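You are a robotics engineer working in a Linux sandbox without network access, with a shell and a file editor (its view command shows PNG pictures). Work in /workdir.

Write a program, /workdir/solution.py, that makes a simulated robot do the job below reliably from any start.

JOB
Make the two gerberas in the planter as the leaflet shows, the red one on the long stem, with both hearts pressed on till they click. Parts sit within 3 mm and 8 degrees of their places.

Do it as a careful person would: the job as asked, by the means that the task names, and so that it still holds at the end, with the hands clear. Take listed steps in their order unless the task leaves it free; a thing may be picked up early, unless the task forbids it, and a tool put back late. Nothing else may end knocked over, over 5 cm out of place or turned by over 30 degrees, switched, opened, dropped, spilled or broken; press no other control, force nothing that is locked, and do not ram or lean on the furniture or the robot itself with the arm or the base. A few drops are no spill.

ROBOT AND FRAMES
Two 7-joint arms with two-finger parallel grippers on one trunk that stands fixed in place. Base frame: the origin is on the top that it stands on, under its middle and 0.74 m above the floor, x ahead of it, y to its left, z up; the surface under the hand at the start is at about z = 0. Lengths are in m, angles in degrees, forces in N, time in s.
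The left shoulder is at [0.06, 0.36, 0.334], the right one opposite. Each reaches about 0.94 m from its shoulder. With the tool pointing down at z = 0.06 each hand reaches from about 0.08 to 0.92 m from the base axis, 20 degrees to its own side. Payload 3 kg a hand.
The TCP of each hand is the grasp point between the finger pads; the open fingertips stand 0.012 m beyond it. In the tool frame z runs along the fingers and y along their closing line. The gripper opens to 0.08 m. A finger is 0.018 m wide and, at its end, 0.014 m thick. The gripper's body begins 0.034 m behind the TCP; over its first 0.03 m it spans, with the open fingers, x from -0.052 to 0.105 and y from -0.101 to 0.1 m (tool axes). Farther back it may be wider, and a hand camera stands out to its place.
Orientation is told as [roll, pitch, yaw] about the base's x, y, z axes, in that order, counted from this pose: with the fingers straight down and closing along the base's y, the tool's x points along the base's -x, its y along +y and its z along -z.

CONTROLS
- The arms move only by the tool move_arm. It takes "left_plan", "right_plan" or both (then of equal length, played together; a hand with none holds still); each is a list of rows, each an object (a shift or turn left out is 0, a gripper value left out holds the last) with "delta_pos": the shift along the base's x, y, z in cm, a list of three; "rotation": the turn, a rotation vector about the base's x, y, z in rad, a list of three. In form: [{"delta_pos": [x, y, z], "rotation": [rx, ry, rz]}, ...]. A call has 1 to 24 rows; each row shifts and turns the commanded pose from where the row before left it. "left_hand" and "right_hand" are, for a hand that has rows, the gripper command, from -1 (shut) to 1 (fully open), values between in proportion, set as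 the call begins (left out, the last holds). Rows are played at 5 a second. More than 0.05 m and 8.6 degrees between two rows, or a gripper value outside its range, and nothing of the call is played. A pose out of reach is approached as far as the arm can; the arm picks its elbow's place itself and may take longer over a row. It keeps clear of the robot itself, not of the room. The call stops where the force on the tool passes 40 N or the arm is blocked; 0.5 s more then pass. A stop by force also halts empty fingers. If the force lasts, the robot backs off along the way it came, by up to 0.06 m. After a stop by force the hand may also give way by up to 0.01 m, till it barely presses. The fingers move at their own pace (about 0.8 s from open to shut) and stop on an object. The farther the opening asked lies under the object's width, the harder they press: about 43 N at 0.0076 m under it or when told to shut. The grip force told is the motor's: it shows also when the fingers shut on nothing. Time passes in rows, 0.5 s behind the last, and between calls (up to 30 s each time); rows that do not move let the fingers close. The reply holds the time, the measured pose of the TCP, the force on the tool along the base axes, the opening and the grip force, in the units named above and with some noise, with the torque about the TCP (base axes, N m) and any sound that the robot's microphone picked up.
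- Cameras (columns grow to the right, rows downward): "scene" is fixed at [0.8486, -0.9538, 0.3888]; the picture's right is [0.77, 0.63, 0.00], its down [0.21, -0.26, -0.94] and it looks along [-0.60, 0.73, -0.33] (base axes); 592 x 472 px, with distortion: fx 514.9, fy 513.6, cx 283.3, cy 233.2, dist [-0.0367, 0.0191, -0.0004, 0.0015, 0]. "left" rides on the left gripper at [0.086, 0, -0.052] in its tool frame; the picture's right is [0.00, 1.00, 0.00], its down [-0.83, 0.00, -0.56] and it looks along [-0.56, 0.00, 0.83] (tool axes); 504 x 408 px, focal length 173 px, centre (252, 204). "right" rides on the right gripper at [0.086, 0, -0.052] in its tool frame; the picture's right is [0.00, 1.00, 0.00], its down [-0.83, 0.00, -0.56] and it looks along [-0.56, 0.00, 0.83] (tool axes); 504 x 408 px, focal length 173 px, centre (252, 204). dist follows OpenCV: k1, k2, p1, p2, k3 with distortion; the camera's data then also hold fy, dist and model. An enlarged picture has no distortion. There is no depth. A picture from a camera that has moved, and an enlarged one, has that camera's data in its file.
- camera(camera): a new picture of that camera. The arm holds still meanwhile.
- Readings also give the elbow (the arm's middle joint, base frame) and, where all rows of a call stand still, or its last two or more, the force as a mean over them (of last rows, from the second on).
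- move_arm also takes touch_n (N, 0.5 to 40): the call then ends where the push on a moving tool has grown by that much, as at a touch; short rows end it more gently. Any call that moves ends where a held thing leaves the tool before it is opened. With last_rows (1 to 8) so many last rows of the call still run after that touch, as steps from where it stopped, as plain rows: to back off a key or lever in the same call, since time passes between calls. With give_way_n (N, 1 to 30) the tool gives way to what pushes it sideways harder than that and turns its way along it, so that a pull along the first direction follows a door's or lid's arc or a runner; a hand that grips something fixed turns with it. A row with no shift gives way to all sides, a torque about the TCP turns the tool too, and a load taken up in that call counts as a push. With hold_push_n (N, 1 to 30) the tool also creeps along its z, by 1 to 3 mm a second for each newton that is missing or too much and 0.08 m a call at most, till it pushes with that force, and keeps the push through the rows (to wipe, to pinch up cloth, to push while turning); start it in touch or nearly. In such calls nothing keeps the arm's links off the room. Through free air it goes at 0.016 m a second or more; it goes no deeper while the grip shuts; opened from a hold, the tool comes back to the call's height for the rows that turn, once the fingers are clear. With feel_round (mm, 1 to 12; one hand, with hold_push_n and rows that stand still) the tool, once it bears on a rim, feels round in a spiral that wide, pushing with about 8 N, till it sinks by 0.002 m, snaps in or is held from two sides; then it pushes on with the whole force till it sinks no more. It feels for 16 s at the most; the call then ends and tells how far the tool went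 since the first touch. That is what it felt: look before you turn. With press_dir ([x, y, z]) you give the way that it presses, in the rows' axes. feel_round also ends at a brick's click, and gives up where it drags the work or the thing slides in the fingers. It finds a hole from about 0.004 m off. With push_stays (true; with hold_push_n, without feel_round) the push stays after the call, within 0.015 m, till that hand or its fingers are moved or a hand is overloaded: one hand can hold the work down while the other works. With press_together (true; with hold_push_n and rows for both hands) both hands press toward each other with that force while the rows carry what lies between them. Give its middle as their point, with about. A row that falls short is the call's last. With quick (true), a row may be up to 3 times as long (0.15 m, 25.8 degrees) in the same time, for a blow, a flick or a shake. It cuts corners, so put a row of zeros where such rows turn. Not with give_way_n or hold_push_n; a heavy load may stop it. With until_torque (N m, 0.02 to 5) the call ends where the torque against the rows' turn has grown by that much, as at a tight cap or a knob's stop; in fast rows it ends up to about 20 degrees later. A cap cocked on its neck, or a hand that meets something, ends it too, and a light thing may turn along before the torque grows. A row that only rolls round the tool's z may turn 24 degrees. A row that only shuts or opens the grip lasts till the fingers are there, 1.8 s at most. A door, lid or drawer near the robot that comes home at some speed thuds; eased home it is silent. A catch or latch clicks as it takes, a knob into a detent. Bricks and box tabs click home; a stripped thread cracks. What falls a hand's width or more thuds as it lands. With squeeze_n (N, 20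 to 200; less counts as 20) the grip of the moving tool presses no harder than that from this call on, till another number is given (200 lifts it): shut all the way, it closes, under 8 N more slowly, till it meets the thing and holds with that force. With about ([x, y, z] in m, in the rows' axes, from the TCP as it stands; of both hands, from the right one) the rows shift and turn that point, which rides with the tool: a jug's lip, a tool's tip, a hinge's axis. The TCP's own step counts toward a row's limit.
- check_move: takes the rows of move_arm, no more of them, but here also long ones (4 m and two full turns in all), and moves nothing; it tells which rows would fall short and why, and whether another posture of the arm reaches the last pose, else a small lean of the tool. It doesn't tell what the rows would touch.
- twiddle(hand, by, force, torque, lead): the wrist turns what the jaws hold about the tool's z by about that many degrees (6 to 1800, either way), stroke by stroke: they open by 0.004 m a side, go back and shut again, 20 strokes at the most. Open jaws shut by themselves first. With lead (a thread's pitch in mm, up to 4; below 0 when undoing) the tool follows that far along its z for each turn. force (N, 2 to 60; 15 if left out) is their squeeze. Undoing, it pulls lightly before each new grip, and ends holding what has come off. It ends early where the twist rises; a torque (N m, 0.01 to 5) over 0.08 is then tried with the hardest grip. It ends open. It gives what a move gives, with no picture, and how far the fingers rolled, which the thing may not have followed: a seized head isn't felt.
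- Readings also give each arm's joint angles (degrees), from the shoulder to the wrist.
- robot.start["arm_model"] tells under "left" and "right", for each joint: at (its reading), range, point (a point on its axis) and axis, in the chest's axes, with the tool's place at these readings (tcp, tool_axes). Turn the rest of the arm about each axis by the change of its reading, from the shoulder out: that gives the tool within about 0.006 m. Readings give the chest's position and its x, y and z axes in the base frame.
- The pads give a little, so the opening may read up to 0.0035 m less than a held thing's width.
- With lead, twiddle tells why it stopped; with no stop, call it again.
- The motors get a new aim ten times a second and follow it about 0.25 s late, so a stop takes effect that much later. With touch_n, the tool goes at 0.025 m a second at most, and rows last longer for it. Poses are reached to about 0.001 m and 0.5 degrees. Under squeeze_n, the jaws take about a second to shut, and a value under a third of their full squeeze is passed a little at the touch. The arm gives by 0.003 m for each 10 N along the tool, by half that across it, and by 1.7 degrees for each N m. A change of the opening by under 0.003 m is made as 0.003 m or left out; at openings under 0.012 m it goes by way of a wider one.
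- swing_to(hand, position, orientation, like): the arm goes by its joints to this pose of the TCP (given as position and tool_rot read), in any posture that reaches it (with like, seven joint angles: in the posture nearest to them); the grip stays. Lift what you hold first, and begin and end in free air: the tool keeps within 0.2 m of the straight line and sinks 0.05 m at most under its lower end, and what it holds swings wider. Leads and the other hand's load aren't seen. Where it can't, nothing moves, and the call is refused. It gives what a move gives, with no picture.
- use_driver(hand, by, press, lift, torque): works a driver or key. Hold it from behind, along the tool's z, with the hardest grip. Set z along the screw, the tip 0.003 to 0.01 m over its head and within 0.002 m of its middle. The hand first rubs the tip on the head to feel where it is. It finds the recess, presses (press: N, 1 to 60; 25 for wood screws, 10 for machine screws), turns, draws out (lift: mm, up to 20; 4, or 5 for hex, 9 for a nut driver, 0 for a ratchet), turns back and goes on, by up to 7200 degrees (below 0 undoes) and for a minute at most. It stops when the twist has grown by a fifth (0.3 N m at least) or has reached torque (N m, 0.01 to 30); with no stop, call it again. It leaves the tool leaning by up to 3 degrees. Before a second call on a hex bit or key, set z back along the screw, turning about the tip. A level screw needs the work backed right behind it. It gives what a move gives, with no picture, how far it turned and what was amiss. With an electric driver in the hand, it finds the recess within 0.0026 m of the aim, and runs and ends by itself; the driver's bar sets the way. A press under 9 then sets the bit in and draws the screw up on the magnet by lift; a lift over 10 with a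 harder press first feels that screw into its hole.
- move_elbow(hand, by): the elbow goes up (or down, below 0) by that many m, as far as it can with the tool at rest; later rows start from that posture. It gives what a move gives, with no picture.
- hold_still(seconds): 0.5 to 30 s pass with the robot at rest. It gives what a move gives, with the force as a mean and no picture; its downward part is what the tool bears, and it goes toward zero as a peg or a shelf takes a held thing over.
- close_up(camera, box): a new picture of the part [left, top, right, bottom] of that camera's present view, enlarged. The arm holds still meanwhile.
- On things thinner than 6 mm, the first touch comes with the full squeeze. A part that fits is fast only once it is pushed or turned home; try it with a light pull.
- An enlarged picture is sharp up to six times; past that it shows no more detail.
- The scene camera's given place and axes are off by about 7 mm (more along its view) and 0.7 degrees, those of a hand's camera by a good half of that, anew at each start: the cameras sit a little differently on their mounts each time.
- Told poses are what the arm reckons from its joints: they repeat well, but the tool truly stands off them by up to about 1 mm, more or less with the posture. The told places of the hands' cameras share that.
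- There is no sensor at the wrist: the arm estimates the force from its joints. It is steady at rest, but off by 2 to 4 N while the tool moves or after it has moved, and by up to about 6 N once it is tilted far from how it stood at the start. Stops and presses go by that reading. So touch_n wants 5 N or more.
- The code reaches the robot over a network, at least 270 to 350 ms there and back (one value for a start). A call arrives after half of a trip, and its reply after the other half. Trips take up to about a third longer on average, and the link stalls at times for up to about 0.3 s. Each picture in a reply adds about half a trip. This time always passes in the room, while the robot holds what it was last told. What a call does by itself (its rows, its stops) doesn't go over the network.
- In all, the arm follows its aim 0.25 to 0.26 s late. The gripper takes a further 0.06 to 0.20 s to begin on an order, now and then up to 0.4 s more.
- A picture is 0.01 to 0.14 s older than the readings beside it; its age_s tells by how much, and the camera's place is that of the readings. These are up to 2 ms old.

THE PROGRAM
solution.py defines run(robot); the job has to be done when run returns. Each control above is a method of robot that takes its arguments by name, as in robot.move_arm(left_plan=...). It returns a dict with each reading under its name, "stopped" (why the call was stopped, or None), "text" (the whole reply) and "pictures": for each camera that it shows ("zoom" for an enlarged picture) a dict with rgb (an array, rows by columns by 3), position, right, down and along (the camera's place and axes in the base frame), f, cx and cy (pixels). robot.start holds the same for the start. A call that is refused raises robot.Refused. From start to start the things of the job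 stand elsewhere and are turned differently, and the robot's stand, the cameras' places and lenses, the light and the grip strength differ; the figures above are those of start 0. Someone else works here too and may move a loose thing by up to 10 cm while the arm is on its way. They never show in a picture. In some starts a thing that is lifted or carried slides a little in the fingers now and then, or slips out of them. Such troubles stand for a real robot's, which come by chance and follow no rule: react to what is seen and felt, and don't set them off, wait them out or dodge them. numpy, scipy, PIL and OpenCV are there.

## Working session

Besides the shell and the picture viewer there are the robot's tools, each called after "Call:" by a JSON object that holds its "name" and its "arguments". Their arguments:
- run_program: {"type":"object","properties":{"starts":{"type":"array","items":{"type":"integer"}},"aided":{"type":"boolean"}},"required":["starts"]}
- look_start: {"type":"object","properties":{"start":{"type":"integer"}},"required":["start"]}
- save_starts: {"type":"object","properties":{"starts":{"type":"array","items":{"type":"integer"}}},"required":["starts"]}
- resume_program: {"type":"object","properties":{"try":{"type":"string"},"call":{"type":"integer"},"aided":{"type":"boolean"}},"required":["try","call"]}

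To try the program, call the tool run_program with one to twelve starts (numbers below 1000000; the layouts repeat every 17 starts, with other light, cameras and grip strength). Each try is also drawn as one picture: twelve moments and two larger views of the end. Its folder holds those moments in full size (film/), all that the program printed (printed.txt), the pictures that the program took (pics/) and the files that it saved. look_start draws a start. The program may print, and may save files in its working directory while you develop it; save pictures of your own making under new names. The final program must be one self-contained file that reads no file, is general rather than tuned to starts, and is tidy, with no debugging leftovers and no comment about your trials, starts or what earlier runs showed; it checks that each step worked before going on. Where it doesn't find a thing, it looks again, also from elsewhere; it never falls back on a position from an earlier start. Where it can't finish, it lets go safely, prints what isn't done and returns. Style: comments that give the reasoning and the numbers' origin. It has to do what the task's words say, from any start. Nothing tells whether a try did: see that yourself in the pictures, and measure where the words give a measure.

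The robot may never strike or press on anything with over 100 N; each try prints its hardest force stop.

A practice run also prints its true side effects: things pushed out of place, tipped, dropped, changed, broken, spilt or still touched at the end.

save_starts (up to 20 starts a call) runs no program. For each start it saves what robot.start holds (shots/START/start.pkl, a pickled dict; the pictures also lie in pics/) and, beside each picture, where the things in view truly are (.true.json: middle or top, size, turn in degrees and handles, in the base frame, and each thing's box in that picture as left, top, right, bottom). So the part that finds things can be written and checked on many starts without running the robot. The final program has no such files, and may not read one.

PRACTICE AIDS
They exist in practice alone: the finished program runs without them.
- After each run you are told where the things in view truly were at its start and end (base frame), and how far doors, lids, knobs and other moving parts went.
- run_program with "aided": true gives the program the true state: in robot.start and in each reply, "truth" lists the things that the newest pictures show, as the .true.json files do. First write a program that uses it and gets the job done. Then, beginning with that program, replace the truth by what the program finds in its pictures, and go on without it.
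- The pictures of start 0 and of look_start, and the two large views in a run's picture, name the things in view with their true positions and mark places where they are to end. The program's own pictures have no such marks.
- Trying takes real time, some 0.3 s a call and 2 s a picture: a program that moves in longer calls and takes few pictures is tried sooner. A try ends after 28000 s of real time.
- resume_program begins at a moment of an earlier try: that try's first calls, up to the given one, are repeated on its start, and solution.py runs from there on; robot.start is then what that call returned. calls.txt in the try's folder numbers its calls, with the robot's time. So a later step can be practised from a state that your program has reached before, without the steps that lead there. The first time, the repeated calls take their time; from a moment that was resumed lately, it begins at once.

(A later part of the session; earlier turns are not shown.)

```bash
cd /workdir && cat src/a_kin.py src/b_plan.py
```

```text
"""Make the two potted gerberas: stems, sepal rings, large rings, small rings and hearts, in the leaflet's order.

1. The hand cameras find the leaflet by stereo, which tells where the wall is. From high above they then
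   find the planter, the stem block and the loose parts by colour and size, to a few millimetres.
2. A ring's hole catches a stem's tip from 1.9 mm off, and the cameras sit some 4 mm off their told places.
   So each camera is first set up on a ring's hub, and every part, socket and tip is measured anew from
   close by, by fitting its outline to enlarged pictures.
3. The robot keeps clear of itself but not of the room, so postures and ways are planned here, with the
   arms as strings of balls. Whichever hand has the more room takes a part; the other waits up high.
4. Each step is checked: a grip by the opening, a seat by touch, depth and a look, a heart by its click.
   A part that was moved or has fallen is searched for from several sides, and laid ready again.

Lengths are in m, angles in rad and places in the base frame, unless something else is said.
"""
from collections import namedtuple

import cv2
import numpy as np
from scipy.ndimage import map_coordinates
from scipy.optimize import least_squares, minimize
from scipy.sparse.csgraph import dijkstra
from scipy.spatial.transform import Rotation

UP = np.array([0.0, 0.0, 1.0])
CLOSING = np.array([0.0, 1.0, 0.0])         # the fingers' closing line, in the tool's axes
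TOOL_DOWN = np.diag([-1.0, 1.0, -1.0])      # the tool's axes at roll = pitch = yaw = 0


# ---------------------------------------------------------------- geometry

def unit(v):
    v = np.asarray(v, float)
    return v / np.maximum(np.linalg.norm(v, axis=-1, keepdims=True), 1e-12)


def dot(a, b):
    return np.sum(a * b, axis=-1)


def turn(axis, angle):
    """Rotation matrices about the coordinate axis 0, 1 or 2; the angle may be an array."""
    angle = np.asarray(angle, float)
    i, j = (axis + 1) % 3, (axis + 2) % 3
    m = np.zeros(angle.shape + (3, 3))
    m[..., axis, axis] = 1
    m[..., i, i] = m[..., j, j] = np.cos(angle)
    m[..., j, i] = np.sin(angle)
    m[..., i, j] = -np.sin(angle)
    return m


def tool_axes(yaw, pitch=0.0):
    """The tool turned by yaw and leaning about its closing line; a pitch above 0 lifts the camera."""
    return turn(2, yaw) @ turn(1, pitch) @ TOOL_DOWN


def roll_pitch_yaw(axes):
    """The tool's axes as the robot tells them, in degrees."""
    m = axes @ TOOL_DOWN
    yaw = np.arctan2(m[1, 0], m[0, 0])
    m = turn(2, -yaw) @ m
    return np.degrees([np.arctan2(-m[1, 2], m[1, 1]), np.arctan2(-m[2, 0], m[0, 0]), yaw]).tolist()


def heading(angle):
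    return np.array([np.cos(angle), np.sin(angle), 0.0])


def circle(count):
    return np.array([heading(2 * np.pi * k / count) for k in range(count)])


def level(v):
    return v * np.array([1.0, 1.0, 0.0])


def apart(a, b):
    """Distance along the table."""
    return np.linalg.norm(level(a - b), axis=-1)


def across(axis):
    """Two unit vectors square to an axis."""
    first = unit(np.cross(axis, np.eye(3)[np.argmin(abs(axis))]))
    return np.array([first, np.cross(axis, first)])


def tipped(axis):
    """A rotation that takes the upright to an axis."""
    return np.column_stack([*across(axis), axis])


# ---------------------------------------------------------------- the arms

class Arm:
    """Kinematics and outline of one arm. Joint angles are in radians and unmirrored."""

    def __init__(self, name, start):
        model = start["arm_model"][name]
        point, axis = np.array(model["point"]), np.array(model["axis"])
        self.name = name
        self.shoulder = np.array(start["chest position"]) + point[0]
        # One arm is the other's mirror image, and counts its roll joints the other way round.
        mirror = np.sign(axis[0][2])
        self.sign = np.array([mirror, 1, mirror, 1, mirror, 1, mirror])
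        limits = np.radians(model["range"]) * self.sign[:, None]
        self.low, self.high = limits.min(1), limits.max(1)
        self.upper = np.linalg.norm(point[2] - point[1])
        self.crank = np.linalg.norm(point[3] - point[2])
        self.fore = abs((point[4] - point[3]) @ axis[4])
        self.length = abs((np.array(model["tcp"]) - point[5]) @ axis[6])
        self.offset = np.linalg.norm(np.cross(point[6] - point[5], axis[6]))
        # The elbow is kept 15 degrees short of straight, lest it snap through; that costs 1 cm of reach.
        self.low[3] = np.arctan2(self.crank, self.upper) + np.arctan2(self.crank, self.fore) + np.radians(15)

    def frames(self, q):
        """Origin and axes of the seven links; the last is the tool's, with the TCP as origin."""
        q = np.asarray(q, float)
        steps = [(0, 0, 0), (0, 0, 0), (0, 0, self.upper), (self.crank, 0, 0),
                 (-self.crank, 0, self.fore), (0, 0, 0), (-self.offset, 0, self.length)]
        p, r, out = self.shoulder + np.zeros(q.shape[:-1] + (3,)), np.eye(3), []
        for k, step in enumerate(steps):
            p = p + r @ np.array(step, float)
            r = r @ turn(1 if k % 2 else 2, q[..., k])
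            out.append((p, r))
        return out

    def facing(self, tcp, z):
        """The way square to the tool's z that, seen from above, leads to the shoulder."""
        back = level(self.shoulder - tcp)
        back = back - UP * (dot(back, z) / np.minimum(z[..., 2], -0.1))[..., None]
        return unit(back - z * dot(back, z)[..., None])

    def solve(self, tcp, axes, swivel):
        """Joints for tool poses (arrays broadcast), and their room to the nearest limit (below 0: none).

        The swivel turns the wrist about the tool's z, away from where it faces the shoulder;
        that fixes the arm's one spare freedom, and 0 is the elbow straight up."""
        swivel = np.asarray(swivel, float)[..., None]
        x, z = axes[..., 0], axes[..., 2]
        back = self.facing(tcp, z)
        x6 = back * np.cos(swivel) + np.cross(z, back) * np.sin(swivel)
        y6 = np.cross(z, x6)
        z = z + 0 * x6
        reach = tcp - self.length * z + self.offset * x6 - self.shoulder
        d = np.linalg.norm(reach, axis=-1)
        a, b = np.hypot(self.upper, self.crank), np.hypot(self.fore, self.crank)
        bend_a, bend_b = np.arctan2(self.crank, self.upper), np.arctan2(self.crank, self.fore)
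        cos_elbow = (d * d - a * a - b * b) / (2 * a * b)
        q4 = np.arccos(np.clip(cos_elbow, -1, 1)) + bend_a + bend_b
        # The forearm lies on a cone round the line from shoulder to wrist, square to the wrist's axis.
        cone = np.arccos(np.clip((d * d + b * b - a * a) / (2 * d * b), -1, 1)) + bend_b
        u = unit(reach)
        ux, uz = dot(u, x6), dot(u, z)
        cos_wrist = np.cos(cone) / np.hypot(ux, uz)
        q6 = np.arctan2(-ux, uz) - np.arccos(np.clip(cos_wrist, -1, 1))
        z5 = z * np.cos(q6)[..., None] - x6 * np.sin(q6)[..., None]
        y4 = unit(np.cross(u, z5))
        x4 = np.cross(y4, z5)
        q5 = np.arctan2(-dot(y6, x4), dot(y6, y4))
        z3 = z5 * np.cos(q4)[..., None] - x4 * np.sin(q4)[..., None]
        q7 = np.arctan2(dot(x, y6), dot(x, x6))
        q7 = (q7 - self.low[6] + 0.2) % (2 * np.pi) + self.low[6] - 0.2
        # Of the two shoulder postures take the one that faces the wrist.
        side = np.where(dot(z3[..., :2], reach[..., :2]) < 0, -1.0, 1.0)
        q1 = np.arctan2(side * z3[..., 1], side * z3[..., 0])
        q2 = side * np.arccos(np.clip(z3[..., 2], -1, 1))
        y2 = np.stack([-np.sin(q1), np.cos(q1), 0 * q1], -1)
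        q3 = np.arctan2(-dot(y4, np.cross(y2, z3)), dot(y4, y2))
        q = np.stack(np.broadcast_arrays(q1, q2, q3, q4, q5, q6, q7), -1)
        return q, np.where((abs(cos_elbow) < 1) & (abs(cos_wrist) < 1), self.play(q), -1.0)

    def play(self, q):
        return np.minimum(q - self.low, self.high - q).min(-1)

    def track(self, q, shift):
        """Joints after the tool has gone straight by a shift, as in rows, where the arm moves them as little as it can.

        Also their least room on the way; none near a dead point, where they have to rush and the arm
        would swing its elbow wide. Elsewhere a joint turns by under 5 degrees for a centimetre."""
        def step(q):
            frames = self.frames(q)
            axis = np.stack([axes[..., 1 if k % 2 else 2] for k, (_, axes) in enumerate(frames)], -2)
            lever = frames[6][0][..., None, :] - np.stack([origin for origin, _ in frames], -2)
            rates = np.concatenate([np.cross(axis, lever), axis], -1)
            return (rates @ np.linalg.solve(np.swapaxes(rates, -1, -2) @ rates + 1e-8 * np.eye(6), twist))[..., 0]

        count = int(np.linalg.norm(shift, axis=-1).max() / 0.035) + 1
        twist, room = np.concatenate([shift, 0 * shift], -1)[..., None] / count, self.play(q)
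        for _ in range(count):
            change = step(q + step(q) / 2)
            q = q + change
            calm = abs(change).max(-1) < 0.01 + 9 * np.linalg.norm(shift, axis=-1) / count
            room = np.where(calm, np.minimum(room, self.play(q)), -1.0)
        return q, room

    def balls(self, q, opening=0.05, load=()):
        """Middles and radii of balls that cover the arm, and the link that each belongs to.
        The fingers count as link 7; the load, given as (x, y, z, radius) in the tool's axes, as link 8."""
        fingers = [(7, x, side * (opening / 2 + out), z, radius) for side in (-1, 1)
                   for x, out, z, radius in FINGER_BALLS]
        table = np.array(ARM_BALLS + fingers + [(8, *ball) for ball in load])
        link = table[:, 0].astype(int)
        table[link < 6, 2] *= self.sign[0]
        middles = [origin[..., None, :] + table[np.minimum(link, 6) == k, 1:4] @ np.swapaxes(axes, -1, -2)
                   for k, (origin, axes) in enumerate(self.frames(q))]
        return np.concatenate(middles, -2), table[:, 4], link


# (link, x, y, z, radius) in the links' axes, as the castings and the hand measure in the scene camera.
ARM_BALLS = (
    [(0, 0, y, z, 0.062) for y, z in ((0, -0.16), (-0.01, -0.1), (-0.04, -0.04), (-0.07, 0))]
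    + [(1, 0, y, z, 0.06) for y, z in ((0.07, 0), (0.04, 0.05), (0, 0.11), (0, 0.17))]
    + [(2, x, y, z, 0.058) for x, y, z in ((0, 0, -0.09), (0.035, 0.03, -0.04), (0.082, 0.055, 0))]
    + [(3, x, y, z, 0.058) for x, y, z in ((0, -0.055, 0), (-0.04, -0.03, 0.04), (-0.082, 0, 0.09))]
    + [(4, 0, y, z, r) for y, z, r in ((0, -0.23, 0.058), (0.035, -0.18, 0.05), (0.065, -0.13, 0.04),
                                       (0.08, -0.07, 0.042), (0.08, 0, 0.05), (0.035, 0, 0.05))]
    + [(5, x, 0, z, r) for x, z, r in ((0, 0, 0.055), (-0.088, -0.03, 0.052), (-0.088, 0.02, 0.052),
                                       (-0.088, 0.07, 0.048))]
    + [(6, 0, y, -0.054, 0.022) for y in (-0.079, -0.053, -0.026, 0, 0.026, 0.053, 0.079)]
    + [(6, 0, y, -0.08, 0.028) for y in (-0.073, -0.037, 0, 0.037, 0.073)]
    + [(6, x, y, -0.043, 0.01) for x in (-0.009, 0.009) for y in (-0.092, 0.092)]
    + [(6, -0.036, 0, -0.06, 0.021), (6, -0.036, 0, -0.076, 0.021), (6, 0.092, 0, -0.062, 0.023),
       (6, 0.065, 0, -0.095, 0.016), (6, 0, 0, -0.12, 0.046), (6, 0, -0.06, -0.122, 0.026),
       (6, 0, 0.06, -0.122, 0.026)])
# (x, distance outward from the pad, z, radius): a finger is 18 mm wide and thickens towards its root.
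FINGER_BALLS = ((0, 0.007, 0.002, 0.01), (0, 0.009, -0.01, 0.012), (0, 0.014, -0.025, 0.015))


def to_box(points, middle, axes, half):
    """Distance from points to a box (below 0 inside)."""
    over = abs((points - middle) @ axes) - half
    return np.linalg.norm(np.maximum(over, 0), axis=-1) + np.minimum(over.max(-1), 0)


def to_rod(points, a, b, radius):
    """Distance from points to a rod with round ends."""
    a, b = np.asarray(a, float), np.asarray(b, float)
    t = np.clip((points - a) @ (b - a) / max((b - a) @ (b - a), 1e-12), 0, 1)
    return np.linalg.norm(points - a - t[..., None] * (b - a), axis=-1) - radius


def to_drum(points, foot, radius, height, axis=UP):
    """Distance from points to a cylinder."""
    up = (points - foot) @ axis
    side = np.linalg.norm(points - foot - up[..., None] * axis, axis=-1) - radius
    end = abs(up - height / 2) - height / 2
    return np.hypot(np.maximum(side, 0), np.maximum(end, 0)) + np.minimum(np.maximum(side, end), 0)


def to_mast(points):
    """Distance to the robot's camera mast on the base axis: foot, plate and leaning pole (measured in pictures)."""
    return np.minimum.reduce([
        to_drum(points, np.zeros(3), 0.05, 0.065), to_drum(points, np.zeros(3), 0.034, 0.09),
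        to_box(points, np.array([-0.018, 0, 0.101]), np.eye(3), np.array([0.096, 0.025, 0.012])),
        to_rod(points, (0, 0, 0.11), (-0.19, 0, 0.95), 0.021)])


def to_plinth(points, shoulder):
    """Distance to the fixed casting under a shoulder, which reaches 0.155 m back."""
    foot = level(shoulder)
    return np.minimum.reduce([
        to_drum(points, foot, 0.062, 0.15), to_drum(points, foot, 0.078, 0.06),
        to_box(points, foot + [-0.085, 0, 0.045], np.eye(3), np.array([0.07, 0.075, 0.045])),
        to_box(points, foot + [-0.085, 0, 0.008], np.eye(3), np.array([0.07, 0.097, 0.008]))])


def to_guard(points, shoulder):
    """Distance to the drum round an arm's foot that the robot itself keeps the hands out of (as check_move tells)."""
    return to_drum(points, level(shoulder), 0.098, 0.16)


# ---------------------------------------------------------------- the things

# Sizes as the kit measures in enlarged pictures; width is what the fingers close on.
Kind = namedtuple("Kind", "name colour radius height width")
SHORT_STEM = Kind("short stem", "green", 0.0085, 0.131, 0.006)
LONG_STEM = Kind("long stem", "green", 0.0085, 0.166, 0.006)
SEPAL = Kind("sepal ring", "green", 0.0265, 0.011, 0.019)
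LARGE_YELLOW = Kind("large yellow ring", "yellow", 0.0455, 0.011, 0.019)
LARGE_RED = Kind("large red ring", "red", 0.0455, 0.011, 0.019)
SMALL_YELLOW = Kind("small yellow ring", "yellow", 0.0325, 0.011, 0.019)
SMALL_RED = Kind("small red ring", "red", 0.0325, 0.011, 0.019)
HEART = Kind("heart", "brown", 0.0142, 0.014, 0.028)
STEMS = (SHORT_STEM, LONG_STEM)
COLOURS = ("yellow", "red")
# The leaflet's steps, each for the yellow and then the red flower: the hand then meets less in its way.
STEPS = (STEMS, (SEPAL, SEPAL), (LARGE_YELLOW, LARGE_RED), (SMALL_YELLOW, SMALL_RED), (HEART, HEART))
KINDS = tuple(dict.fromkeys(kind for step in STEPS for kind in step))

JAWS = 0.08             # the gripper's full opening

# Measured like the kit: length, width and height of the planter and of the block that the stems stand in.
PLANTER = np.array([0.214, 0.074, 0.052])
BLOCK = np.array([0.17, 0.06, 0.03])
SOCKET_DEPTH = 0.032
PETALS = 0.004          # how thick a ring is beside its hub
PIN = 0.041             # a stem's thin end above its collar, which takes the rings and the heart
HEART_TRAVEL = 0.003    # how far above its seat a heart bears until it is pressed
< truncated lines 300-322 >
... return self.axis[2] > 0.999 and self.foot()[2] < 0.001

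    def distance(self, points):
        if self.kind in STEMS:
            return to_rod(points, self.foot(), self.point, 0.007)
        return np.minimum(to_drum(points, self.foot(), self.kind.width / 2, self.kind.height, self.axis),
                          to_drum(points, self.foot(), self.kind.radius, PETALS, self.axis))

    def corners(self):
        rim = circle(12) @ tipped(self.axis).T * (self.kind.radius + 0.004)
        return np.vstack([self.point + rim, self.foot() + rim])

    def balls(self):
        if self.kind in STEMS:
            return [(*p, 0.009) for p in np.linspace(self.foot() + 0.008 * self.axis, self.point, 9)]
        rim = circle(10) @ tipped(self.axis).T
        return [(*p, 0.009) for p in self.foot() + 0.005 * self.axis + rim * (self.kind.radius - 0.008)]


def upright_pitch(held):
    """The tool's pitch at which a held part stands upright."""
    return np.arctan2(held.axis[0], -held.axis[2])


def as_gripped(kind, pitch, shift=0.0, lowest=None):
    """Where a standing part is to lie in the tool's axes, for a tool at this pitch.

    With a shift along the closing line, the hand keeps off something and one finger sweeps the part in."""
    axis = np.array([np.sin(pitch), 0, -np.cos(pitch)])
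    if kind in STEMS:
        return Part(kind, 0.018 * axis, axis)       # the pads then lie wholly on the pin and leave the collar in view
    # The fingers' lowest corner stays just over the table or the petals. A leaning finger
    # is shifted, so that its 18 mm wide end crosses the part's axis nearer to that corner.
    lowest = lowest or (0.0025 if kind is HEART else PETALS + 0.0008)
    inset = 0.009 - 0.0045 * min(abs(pitch) / 0.45, 1)
    crossing = np.array([np.sign(pitch) * (inset - 0.009), shift, 0.012])
    return Part(kind, crossing + axis * (kind.height - lowest - inset * abs(np.sin(pitch))), axis)


def by_the_hub(kind, lean):
    """The same for a fallen ring or heart, whose height is known only to 2 mm."""
    return as_gripped(kind, lean, lowest=0.0035 if kind is HEART else PETALS + 0.0022)


def upside_down(kind, lean):
    """The same for one that lies on its head, and is taken across its whole width."""
    upright = as_gripped(kind, lean, lowest=0.0022)
    held = Part(kind, upright.foot(), -upright.axis)
    held.width = min(2 * kind.radius, JAWS)
    if held.width == JAWS:
        # A large ring is wider than the jaws. It is wedged between their edges, with its middle 15 mm beyond these.
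        held.point += (0.015 + 0.009 * np.cos(lean) ** 2) * np.cross(held.axis, CLOSING) * np.sign(lean or 1)
    return held


def by_the_shaft(kind, pitch):
    """The same for a stem that lies flat. The pitch is that at which it would stand upright."""
    axis = np.array([np.sin(pitch), 0, -np.cos(pitch)])
    held = Part(kind, np.array([0, 0, 0.0075]) + kind.height / 2 * axis, axis)
    held.width = 0.008
    return held


def box_corners(box, size):
    corners = np.array([(x, y, z) for x in (-0.5, 0.5) for y in (-0.5, 0.5) for z in (-1, 0)])
    return box[0] + corners * size @ turn(2, box[1]).T


class Room:
    """What stands on the table, as far as it is known."""

    def __init__(self):
        self.leaflet = None     # middle of its lower edge, the way to the wall, half its width
        self.planter = None     # middle of its top, yaw
        self.block = None
        self.parts = []
        self.floor = 0.0        # the height to keep above

    def leaflet_corners(self):
        middle, back, half = self.leaflet
        slope = LEAFLET_HEIGHT * (UP + back * np.tan(LEAFLET_LEAN))
        sideways = half * np.cross(UP, back)
        return np.array([middle + up * slope + side * sideways for up in (0.02, 1) for side in (-1, 1)])

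    def to_leaflet(self, points):
        """Distance to the leaflet, its prop and the strip along the wall."""
        middle, back, half = self.leaflet
        p = points - middle
        face = p[..., 2] * np.sin(LEAFLET_LEAN) - p @ back * np.cos(LEAFLET_LEAN)
        sheet = np.maximum.reduce([face, p[..., 2] - LEAFLET_HEIGHT, abs(p @ np.cross(UP, back)) - half]) - 0.004
        return np.minimum(sheet, np.maximum(STORE_FRONT - p @ back, p[..., 2] - STORE_HEIGHT))

    def to_wall(self, points):
        """Distance to the wall behind the leaflet, which may stand 7 degrees askew to it."""
        middle, back, _ = self.leaflet
        p = points - middle
        return LEAFLET_DEPTH - p @ back - 0.12 * abs(p @ np.cross(UP, back))

    def ground(self, places):
        """The height of the table, the planter or the block at these places."""
        return np.maximum.reduce([size[2] * (to_box(level(places), level(box[0]), turn(2, box[1]), size / 2) < 0)
                                  for box, size in ((self.planter, PLANTER), (self.block, BLOCK)) if box])

    def distance(self, points, skip=()):
        found = [to_mast(points), self.to_leaflet(points)]
        for box, size in ((self.planter, PLANTER), (self.block, BLOCK)):
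            if box is not None and not any(box is other for other in skip):
                found.append(to_box(points, level(box[0]) + UP * size[2] / 2, turn(2, box[1]), size / 2))
        found += [part.distance(points) for part in self.parts if not any(part is other for other in skip)]
        return np.minimum.reduce(found)


# ---------------------------------------------------------------- planning

AMPLE = 0.03            # a gap that covers swing_to's landing up to 5 degrees off the posture asked
SCANT = 0.002           # the least gap at a place that has been measured from close by
PLAY = 0.08             # joints keep this far (4.5 degrees) off their stops, lest the arm swing its elbow to help them
YAWS = np.radians(np.arange(0, 360, 5))

# axes: the ways that the tool may be turned. places and aside give, for such axes, the TCP places that
# must be and one that had better be clear; watched, a place that the camera should see in the end.
# scene: what gaps() has to know.
Route = namedtuple("Route", "axes places scene aside watched", defaults=(None, None))
Posture = namedtuple("Posture", "worth gap q axes")


def between_balls(points, radii, others, other_radii):
    """For each ball, the gap to the nearest of some other balls (leading dimensions broadcast)."""
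    square = dot(points, points)[..., None] + dot(others, others)[..., None, :]
    square = square - 2 * points @ np.swapaxes(others, -1, -2)
    return (np.sqrt(np.maximum(square, 0)) - other_radii).min(-1) - radii


def gaps(room, hand, q, load=(), skip=(), opening=None, other_q=None, low=False):
    """The least gap between an arm in postures q and everything else.

    Without other_q, only that of the other arm counts which can't be turned away.
    With low, the fingers and their load may come down to the table."""
    arm, other = hand.arm, hand.other.arm
    balls, radii, link = arm.balls(q, hand.opening if opening is None else opening, load)
    b, r, k = balls[..., link >= 2, :], radii[link >= 2], link[link >= 2]
    # The wall can't be nearer than the shoulders' own room for turning.
    slack = max(0.2 - min(room.to_wall(arm.shoulder), room.to_wall(other.shoulder)), 0)
    gap = np.minimum.reduce([room.distance(b, skip), room.to_wall(b) + slack,
                             to_plinth(b, arm.shoulder), to_plinth(b, other.shoulder)]) - r
    # The table's height is certain, and so is the hand's at the end of a route.
    height = b[..., 2] - room.floor - r
    gap = np.minimum(gap, np.where(low & (k >= 5), 3 * height - 2 * SCANT + (k >= 7), height))
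    # The guard is no solid thing, so a third of the gap will do there; it leaves the load alone.
    guard = np.minimum(to_guard(b, arm.shoulder), to_guard(b, other.shoulder)) - r
    gap = np.minimum(gap, np.where((k >= 5) & (k <= 7), 3 * guard, 1))
    # Between the arms the guard wants some 13 mm.
    if other_q is None:
        gap = np.minimum(gap, to_rod(b, other.shoulder - 0.2 * UP, other.shoulder, 0.085) - r)
    else:
        gap = np.minimum(gap, between_balls(b, r, *other.balls(other_q, JAWS)[:2]) - 0.013)
    own = between_balls(b[..., k >= 5, :], r[k >= 5], balls[..., link <= 1, :], radii[link <= 1])
    # The arm may shift its elbow a little as it sees fit, so the links round it need 1 cm more.
    return np.minimum((gap - 0.01 * (k <= 3)).min(-1), own.min(-1))


def postures(room, hand, route):
    """Postures for following a route, the best first."""
    steep = (route.axes[:, 2, 2] < -0.5).all()
    swivels = np.radians([0, -15, 15, -30, 30, -50, 50] if steep else np.arange(-180, 180, 20))
    axes, swivel = np.repeat(route.axes, len(swivels), 0), np.tile(swivels, len(route.axes))
    places = np.array([np.broadcast_to(place, (len(axes), 3)) for place in route.places(axes)])
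    q, free = hand.arm.solve(places[0], axes, swivel)
    ok = free > PLAY
    if not ok.any():
        return []
    q, axes, swivel, free = [q[ok]], axes[ok], swivel[ok], free[ok]
    for shift in np.diff(places[:, ok], axis=0):
        moved, play = hand.arm.track(q[-1], shift)
        q, free = q + [moved], np.minimum(free, play)
    q = np.array(q)
    gap = np.where(free > PLAY, np.minimum(gaps(room, hand, q, low=True, **route.scene).min(0), 0.06), -1)
    if route.watched:
        sight = np.linspace(route.watched(axes), places[-1, ok] + axes @ CAMERA, 20)
        gap[room.distance(sight, route.scene["skip"]).min(0) < 0] /= 4
    # Where this step has gone wrong before, and within some 25 degrees of that, the gap is trusted less.
    for place, turned in hand.shunned:
        alike = np.exp(-(np.linalg.norm(axes - turned, axis=(1, 2)) / 0.6) ** 2)
        gap *= 0.25 ** (alike * (np.linalg.norm(places[-1, ok] - place, axis=1) < 0.03))
    # With its elbow high, the arm has the most room.
    sag = abs(swivel) + 0.7 * abs(q[-1, :, 4]) if steep else 4 * (0.65 - hand.arm.frames(q[-1])[3][0][:, 2])
    worth = (np.minimum(gap, AMPLE) + 0.1 * gap + 0.03 * np.minimum(free, 0.3)
             - 0.008 * sag - 0.0005 * abs(q[0, :, 6] - hand.q[6]))
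    if route.aside:
        extra, free = hand.arm.track(q[0], route.aside(axes) - places[0, ok])
        worth += 0.4 * np.clip(gaps(room, hand, extra, low=True, **route.scene), 0, 0.02) * (free > PLAY)
    return [Posture(worth[i], gap[i], q[:, i], axes[i]) for i in np.argsort(-worth) if gap[i] > SCANT]


def high_stations(arm, rolls):
    """Postures with the tool pointing down from above the flowers, all round the shoulder."""
    stations = []
    for angle in np.radians(np.arange(-150, 151, 25)):
        ring = level(arm.shoulder) + np.array([r * heading(angle) + z * UP for r in (0.36, 0.52) for z in (0.3, 0.45)])
        solved, free = arm.solve(ring, tool_axes(angle), np.zeros(1))
        stations += [np.append(q[:6], q7) for q in solved[free > PLAY] for q7 in rolls]
    return np.array(stations)


def joint_path(room, hand, goal, **scene):
    """Postures that lead to the goal by straight moves of the joints, or None.

    The direct move is tried first; else the shortest way over stations: above both ends, high above
    the table, and with some joints moved sooner than others. Only the legs that the search asks for are checked."""
    arm, start = hand.arm, hand.q
    scene = dict(scene, other_q=hand.other.q)
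    stations = [start, goal]
    for q in (start, goal):
        tcp, axes = arm.frames(q)[6]
        ups = np.array([way * height for way in (UP, -axes[:, 2]) for height in (0.06, 0.13, 0.24)])
        for solved, free in (arm.solve(tcp + ups[:, None], axes, np.array([-0.5, 0, 0.5])),
                             arm.track(q + np.zeros((6, 1)), ups)):
            stations += list(solved[free > PLAY])
    uneven = start + (goal - start) * np.random.default_rng(0).random((60, 7))
    stations = np.vstack([stations, high_stations(arm, (start[6], goal[6])), uneven])
    own_gap = gaps(room, hand, stations, **scene)
    for margin in (AMPLE, 0.018, 0.008):
        keep = np.flatnonzero((own_gap > margin) | (np.arange(len(stations)) < 2))
        nodes, need = stations[keep], np.minimum(own_gap[keep] - 0.003, margin)
        cost = np.linalg.norm((nodes[:, None] - nodes) * [1, 1, 0.7, 0.7, 0.4, 0.4, 0.2], axis=-1) + 0.3
        checked = set()
        for _ in range(300):
            length, before = dijkstra(cost, indices=1, return_predecessors=True)
            if not np.isfinite(length[0]):
                break
            way = [0]
            while way[-1] != 1:
                way.append(before[way[-1]])
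            for i, j in zip(way, way[1:]):
                if (i, j) not in checked:
                    line = np.linspace(nodes[i], nodes[j], int(abs(nodes[i] - nodes[j]).max() / 0.04) + 2)
                    # A tight end excuses a tight gap only near itself.
                    travel = np.linspace(0, cost[i, j] - 0.3, len(line))
                    least = np.minimum(np.minimum(need[i] + 0.04 * travel, need[j] + 0.04 * travel[::-1]), margin)
                    if (gaps(room, hand, line, **scene) < least).any():
                        cost[i, j] = cost[j, i] = 0         # 0 means no leg
                        break
                    checked.add((i, j))
            else:
                return nodes[way[1:]]
    return None


def arms_apart(hand, q, theirs):
    """For each ball of an arm in postures q, its gap to the other arm in any of its postures."""
    others, other_radii, link = hand.other.arm.balls(theirs)
    others, other_radii = others[:, link >= 2].reshape(-1, 3), np.tile(other_radii[link >= 2], len(theirs))
    return between_balls(*hand.arm.balls(q, JAWS)[:2], others, other_radii)


def in_its_sweep(hand, q):
    """Whether an arm in postures q is within 4 cm of where the other shoulder (0.13 m wide of its axis) turns."""
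    balls, radii, _ = hand.arm.balls(q, JAWS)
    shoulder = hand.other.arm.shoulder
    return (to_rod(balls, shoulder - 0.05 * UP, shoulder + 0.1 * UP, 0.13) - radii).min(-1) < 0.04


def held_high(q1, q7=0.0):
    """The arm raised over its shoulder, with the tool pointing down from 0.76 m: above all the work."""
    return np.array([q1, -0.15, 0, 1.0, 0, np.pi - 0.85, q7])


def rest_postures(room, hand, keep_clear):
    """Postures in which an idle arm waits, best first, with their gaps to the other arm's postures.
    What matters most is that the wide shoulder turns its narrow side to the work."""
    q = np.array([held_high(q1) for q1 in np.radians(np.arange(-130, 131, 10))])
    free = gaps(room, hand, q, other_q=hand.other.q, opening=JAWS)
    each = arms_apart(hand, q, keep_clear)
    # The shoulder (the first 8 balls) can't get far away; the rest of the arm should.
    worth = (np.minimum(each.min(1), 0.05) + 0.2 * np.minimum(each[:, 8:].min(1), 0.15) + 0.3 * np.minimum(free, 0.05)
             - 0.004 * abs(q[:, 0] - hand.q[0]))
    return [(q[i], each[i].min()) for i in np.argsort(-worth) if free[i] > 0.01]
```

```bash
cd /workdir && cat src/d_hand.py; sed -n 25,56p src/b_plan.py
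```

```text
# ---------------------------------------------------------------- one arm, hand and camera

CAMERA = np.array([0.086, 0, -0.052])                       # in the tool's axes, as drawn
CAMERA_AXES = np.array([[0, 1, 0], [-0.8267, 0, -0.5626], [-0.5626, 0, 0.8267]]).T


class Trouble(Exception):
    """A step did not work out; what was begun has to be taken up anew."""


class Refusal(Trouble):
    """The robot would not do as it was told, and nothing has moved."""


class Lost(Trouble):
    """A thing is not where it was last seen."""


class Slipped(Lost):
    """A part has dropped out of the fingers."""


class Impasse(Lost):
    """There is nothing to try, short of looking at it all anew."""


class Hand:
    """Commands to one arm. The readings are shared with the other hand."""

    def __init__(self, robot, name, readings):
        self.robot, self.name, self.readings = robot, name, readings
        self.arm = Arm(name, robot.start)
        self.lens = robot.start["pictures"][name]
        self.other = None
        self.mount = np.zeros(6)        # how the camera sits off its drawn place: shift and turn, in its axes
        self.calibrated = False
        self.held = None                # the part in the fingers, in the tool's axes
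        self.bias = 0                   # what to add to where its outline seems to be
        self.askew = False              # whether it has shown not to sit there as it should
        self.strain = np.zeros(3)       # how far the arm's aim lies beyond the tool, which bears on something
        self.sounds = ""
        self.bound_for = None           # the tool's place and axes at the end of the route that it follows
        self.shunned = []               # such ends at which the present step has gone wrong

    @property
    def tcp(self):
        return np.array(self.readings[self.name + "_position"])

    @property
    def axes(self):
        return Rotation.from_euler("xyz", self.readings[self.name + "_tool_rot"], degrees=True).as_matrix() @ TOOL_DOWN

    @property
    def q(self):
        return np.radians(self.readings[self.name + "_joint angles"]) * self.arm.sign

    @property
    def opening(self):
        return self.readings[self.name + "_width"]

    @property
    def force(self):
        return np.array(self.readings[self.name + "_wrist_force"])

    def load(self):
        return self.held.balls() if self.held else ()

    def carried(self, part=None):
        """The held part, or another that is given in the tool's axes, in the base frame."""
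        part = part or self.held
        return Part(part.kind, self.tcp + self.axes @ part.point, self.axes @ part.axis)

    def call(self, control, **arguments):
        try:
            reply = getattr(self.robot, control)(**arguments)
        except self.robot.Refused as refusal:
            raise Refusal(f"{control} was refused: {refusal}") from None
        self.readings.update((key, reply[key]) for key in reply.keys() & self.readings.keys())
        self.sounds += str(reply.get("heard", ""))
        if self.held and ("left the tool" in str(reply.get("stopped")) or self.opening < 0.4 * self.held.width):
            kind, self.held, self.strain = self.held.kind, None, np.zeros(3)
            raise Slipped(f"the {kind.name} has slipped out of the fingers")
        return reply

    def rows(self, shift, spin=np.zeros(3), step=0.03):
        n = int(np.clip(np.ceil(max(np.linalg.norm(shift) / step, np.linalg.norm(spin) / 0.1)), 1, 24))
        return {self.name + "_plan": [{"delta_pos": (100 * shift / n).tolist(), "rotation": (spin / n).tolist()}] * n}

    def push(self, shift, force):
        """Move slowly against something, until the push has grown by the force. Tells whether the tool bears on it."""
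        aim = self.tcp + self.strain + shift
        stopped = self.call("move_arm", touch_n=force, **self.rows(shift, step=0.002))["stopped"]
        self.strain = np.zeros(3) if stopped else aim - self.tcp
        return bool(stopped) or self.strain[2] < -0.0012

    def go(self, tcp, axes=None, wary=False):
        """Move straight through free air; a wary move ends at a touch."""
        for _ in range(2):
            spin = np.zeros(3) if axes is None else Rotation.from_matrix(axes @ self.axes.T).as_rotvec()
            rows, self.strain = self.rows(tcp - self.tcp - self.strain, spin), np.zeros(3)
            stopped = self.call("move_arm", **rows, **(dict(touch_n=10) if wary else {}))["stopped"]
            if stopped:
                break
            if np.linalg.norm(tcp - self.tcp) < 0.003:
                return
        raise Trouble(f"the {self.name} hand did not get there: {stopped or 'out of reach'}")

    def rise(self, height):
        self.go(self.tcp + height * UP)

    def settle(self, place, spot=np.zeros(3)):
        """Bring a spot that rides with the tool within 0.7 mm of a place; the joints don't move by much less."""
        for _ in range(4):
            miss = place - self.tcp - self.axes @ spot
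            if np.linalg.norm(miss) < 0.0007:
                return
            self.go(self.tcp + miss)

    def can_go(self, *places):
        """Whether the robot's own guard against meeting itself lets the hand go straight from place to place."""
        rows = [row for shift in np.diff([self.tcp, *places], axis=0) for row in self.rows(shift)[self.name + "_plan"]]
        return not any("fall short" in key for key in self.call("check_move", **{self.name + "_plan": rows[:24]}))

    def swing(self, way):
        """Move the joints straight from posture to posture, in legs short enough for swing_to's own limits.
        Tells whether it got to the end; it halts before, where the arm has chosen a posture over 11 degrees off."""
        self.strain, legs = np.zeros(3), [self.q]
        for goal in way:
            count = int((abs(goal - legs[-1]) / [0.8, 0.7, 0.9, 0.9, 1.2, 1.0, 2.2]).max()) + 1
            legs += list(np.linspace(legs[-1], goal, count + 1)[1:])
        for last, q in zip(legs, legs[1:]):
            if abs(last - self.q).max() > 0.2:
                return False
            tcp, axes = self.arm.frames(q)[6]
            try:
                reply = self.call("swing_to", hand=self.name, position=tcp.tolist(), orientation=roll_pitch_yaw(axes),
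                                  like=np.degrees(q * self.arm.sign).tolist())
            except Refusal:
                reply = self.trace(q)
            if reply["stopped"] or np.linalg.norm(tcp - self.tcp) > 0.01:
                raise Trouble(f"the {self.name} arm's swing was stopped: {reply['stopped']}")
        return True

    def trace(self, goal):
        """The same way in rows, which may pass nearer to the other arm than swing_to does."""
        tcp, axes = self.arm.frames(np.linspace(self.q, goal, 25))[6]
        spins = Rotation.from_matrix(axes[1:] @ np.swapaxes(axes[:-1], 1, 2)).as_rotvec()
        plan = {self.name + "_plan": [{"delta_pos": (100 * shift).tolist(), "rotation": spin.tolist()}
                                      for shift, spin in zip(np.diff(tcp, axis=0), spins)]}
        if any("fall short" in key for key in self.call("check_move", **plan)):
            raise Trouble(f"the {self.name} arm would meet the robot itself")
        return self.call("move_arm", **plan)

    def grip(self, opening):
        self.call("move_arm", **{self.name + "_plan": [{}], self.name + "_hand": opening / 0.04 - 1})

    def holds(self, width):
        """The pads give, so the opening reads up to 3.5 mm under the width."""
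        return -0.0036 < self.opening - width < 0.003

    def let_go(self, opening):
        self.held = None
        self.grip(opening)

    def clicked(self):
        return "snap" in self.sounds or "click" in self.sounds

    def shun(self):
        if self.bound_for:
            self.shunned.append(self.bound_for)
        self.bound_for = None

    def seated(self, eye, axes):
        """The camera's true place and axes, from those that it has as drawn."""
        return eye + axes @ self.mount[:3], axes @ Rotation.from_rotvec(self.mount[3:]).as_matrix()

    def seen_through(self, picture):
        """A picture that this camera has just taken."""
        axes = np.column_stack([picture["right"], picture["down"], picture["along"]])
        return View(picture, *self.seated(self.tcp + axes @ (CAMERA @ CAMERA_AXES), axes))

    def look(self):
        return self.seen_through(self.call("camera", camera=self.name)["pictures"][self.name])

    def look_closely(self, places):
        """The whole picture at four times the size, with the detail filled in where these places are."""
        whole = self.look()
        width, height = whole.size
        rgb = cv2.resize(whole.rgb, None, fx=4, fy=4, interpolation=cv2.INTER_CUBIC)
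        tiles = np.floor(whole.pixels(places) / whole.size * 4).astype(int)
        for (i, j), count in zip(*np.unique(tiles, axis=0, return_counts=True)):
            if 0 <= i < 4 and 0 <= j < 4 and count > 0.01 * len(places):
                box = (np.array([i, j, i + 1, j + 1]) * np.tile(whole.size, 2) / 4).tolist()
                tile = self.call("close_up", camera=self.name, box=box)["pictures"]["zoom"]["rgb"]
                area = rgb[j * height:(j + 1) * height, i * width:(i + 1) * width]
                # Each picture has its own exposure.
                gain = np.median(area, (0, 1)) / np.maximum(np.median(tile, (0, 1)), 1)
                area[:] = np.clip(cv2.resize(np.asarray(tile), (width, height)) * gain, 0, 255)
        cx, cy = 4 * (whole.middle + 0.5)
        return View(dict(rgb=rgb, f=4 * whole.f, cx=cx, cy=cy), whole.eye, whole.axes)

    def look_at(self, points, margin):
        """An enlarged picture that holds these points with a margin round them."""
        right, down, along = (self.axes @ CAMERA_AXES).T
        whole = self.seen_through(dict(self.lens, right=right, down=down, along=along))
        points = np.reshape(points, (-1, 3))
        pixels, margin = whole.pixels(points), margin * max(map(whole.scale, points))
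        # Six times is the most that shows more detail.
        half = whole.size * np.clip(((np.ptp(pixels, axis=0) / 2 + margin) / whole.size).max(), 1 / 12, 1 / 2)
        middle = np.clip((pixels.min(0) + pixels.max(0)) / 2, half, whole.size - half)
        box = np.r_[middle - half, middle + half].tolist()
        return self.seen_through(self.call("close_up", camera=self.name, box=box)["pictures"]["zoom"])

    def sighted(self, expected, flat):
        """A part between the fingers as the camera shows it, both in the tool's axes; or None.
        One view can't tell depth, so the part is taken to have moved only square to the direction flat."""
        part = self.carried(expected)
        view = (self.look_at([part.point, part.point - 0.06 * part.axis], 0.015) if part.kind in STEMS
                else self.look_at(part.point, part.kind.width + 0.003))
        ray, match = outline_of(part.kind).sight(view, part.point, part.axis, 0.008)
        if match < 0.3:
            return None
        flat = self.axes @ flat
        point = view.eye + ray * ((part.point - view.eye) @ flat / (ray @ flat))
        return Part(part.kind, (point - self.tcp) @ self.axes, expected.axis)

    def remeasure(self):
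        """Find how the held part sits now. Its weight may have drawn it down along its axis,
        and a stem that has met something may have swung about the closing line, which the pads hold least."""
        held, part = self.held, self.carried()
        if held.kind not in STEMS:
            seen = self.sighted(Part(held.kind, held.point - self.bias, held.axis), np.cross(CLOSING, held.axis))
            if seen is None:
                self.askew = True
                raise Trouble(f"the {held.kind.name} is not between the fingers as it should be")
            held.point += held.axis * ((seen.point + self.bias - held.point) @ held.axis)
            return
        outline, whole = stem_outline(held.kind), self.look_at([part.point, part.foot() - 0.03 * part.axis], 0.015)
        length = held.point @ held.axis
        pivot, lengths = held.point - length * held.axis, length + np.arange(-0.03, 0.005, 0.0005)[:, None]
        options = []
        for swing in np.radians(np.arange(-16, 16.1, 0.5) if self.askew else [0]):
            axis = turn(1, swing) @ held.axis
            tips = self.tcp + (pivot + lengths * axis) @ self.axes.T
            scores = outline.match(whole, tips, self.axes @ axis) - 0.3 * abs(swing)
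            options.append((scores.max(), Part(held.kind, tips[scores.argmax()], self.axes @ axis)))
        part = max(options, key=lambda option: option[0])[1]
        views = [self.look_at([part.point, part.point - 0.06 * part.axis], 0.015), self.look_at(part.foot(), 0.03)]
        # The camera can't tell a shift towards itself from a lean, so the stem is taken to stay between the pads.
        shifts = 0.0003 * np.array([part.axis, self.axes[:, 1]])
        point, axis, _ = outline.polish(views, part.point, part.axis, shifts, 0.003 * across(part.axis))
        self.held = Part(held.kind, (point - self.tcp) @ self.axes, axis @ self.axes)
BLOCK = np.array([0.17, 0.06, 0.03])
SOCKET_DEPTH = 0.032
PETALS = 0.004          # how thick a ring is beside its hub
PIN = 0.041             # a stem's thin end above its collar, which takes the rings and the heart
HEART_TRAVEL = 0.003    # how far above its seat a heart bears until it is pressed
LEAFLET_WIDTH, LEAFLET_HEIGHT, LEAFLET_DEPTH = 0.42, 0.265, 0.19
LEAFLET_LEAN = np.radians(30)
# The strip along the wall, behind the leaflet's lower edge, where things like tape and pens are kept.
STORE_FRONT, STORE_HEIGHT = 0.09, 0.11


class Part:
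    """A part of the kit: the middle of its top, and the way that its top faces."""

    def __init__(self, kind, point, axis=UP, sure=True):
        self.kind, self.point, self.axis = kind, np.array(point, float), np.array(axis, float)
        self.width = kind.width     # between the fingers
        self.sure = sure            # false after a fall or a move, until it has been looked at from close by

    def foot(self):
        return self.point - self.axis * self.kind.height

    def middle(self):
        return self.point - self.axis * self.kind.height / 2

    def stands(self):
        """Whether it is as the kit lays it out: upright, with its foot at the table."""
        return self.axis[2] > 0.999 and self.foot()[2] < 0.001

    def distance(self, points):
        if self.kind in STEMS:
            return to_rod(points, self.foot(), self.point, 0.007)
```

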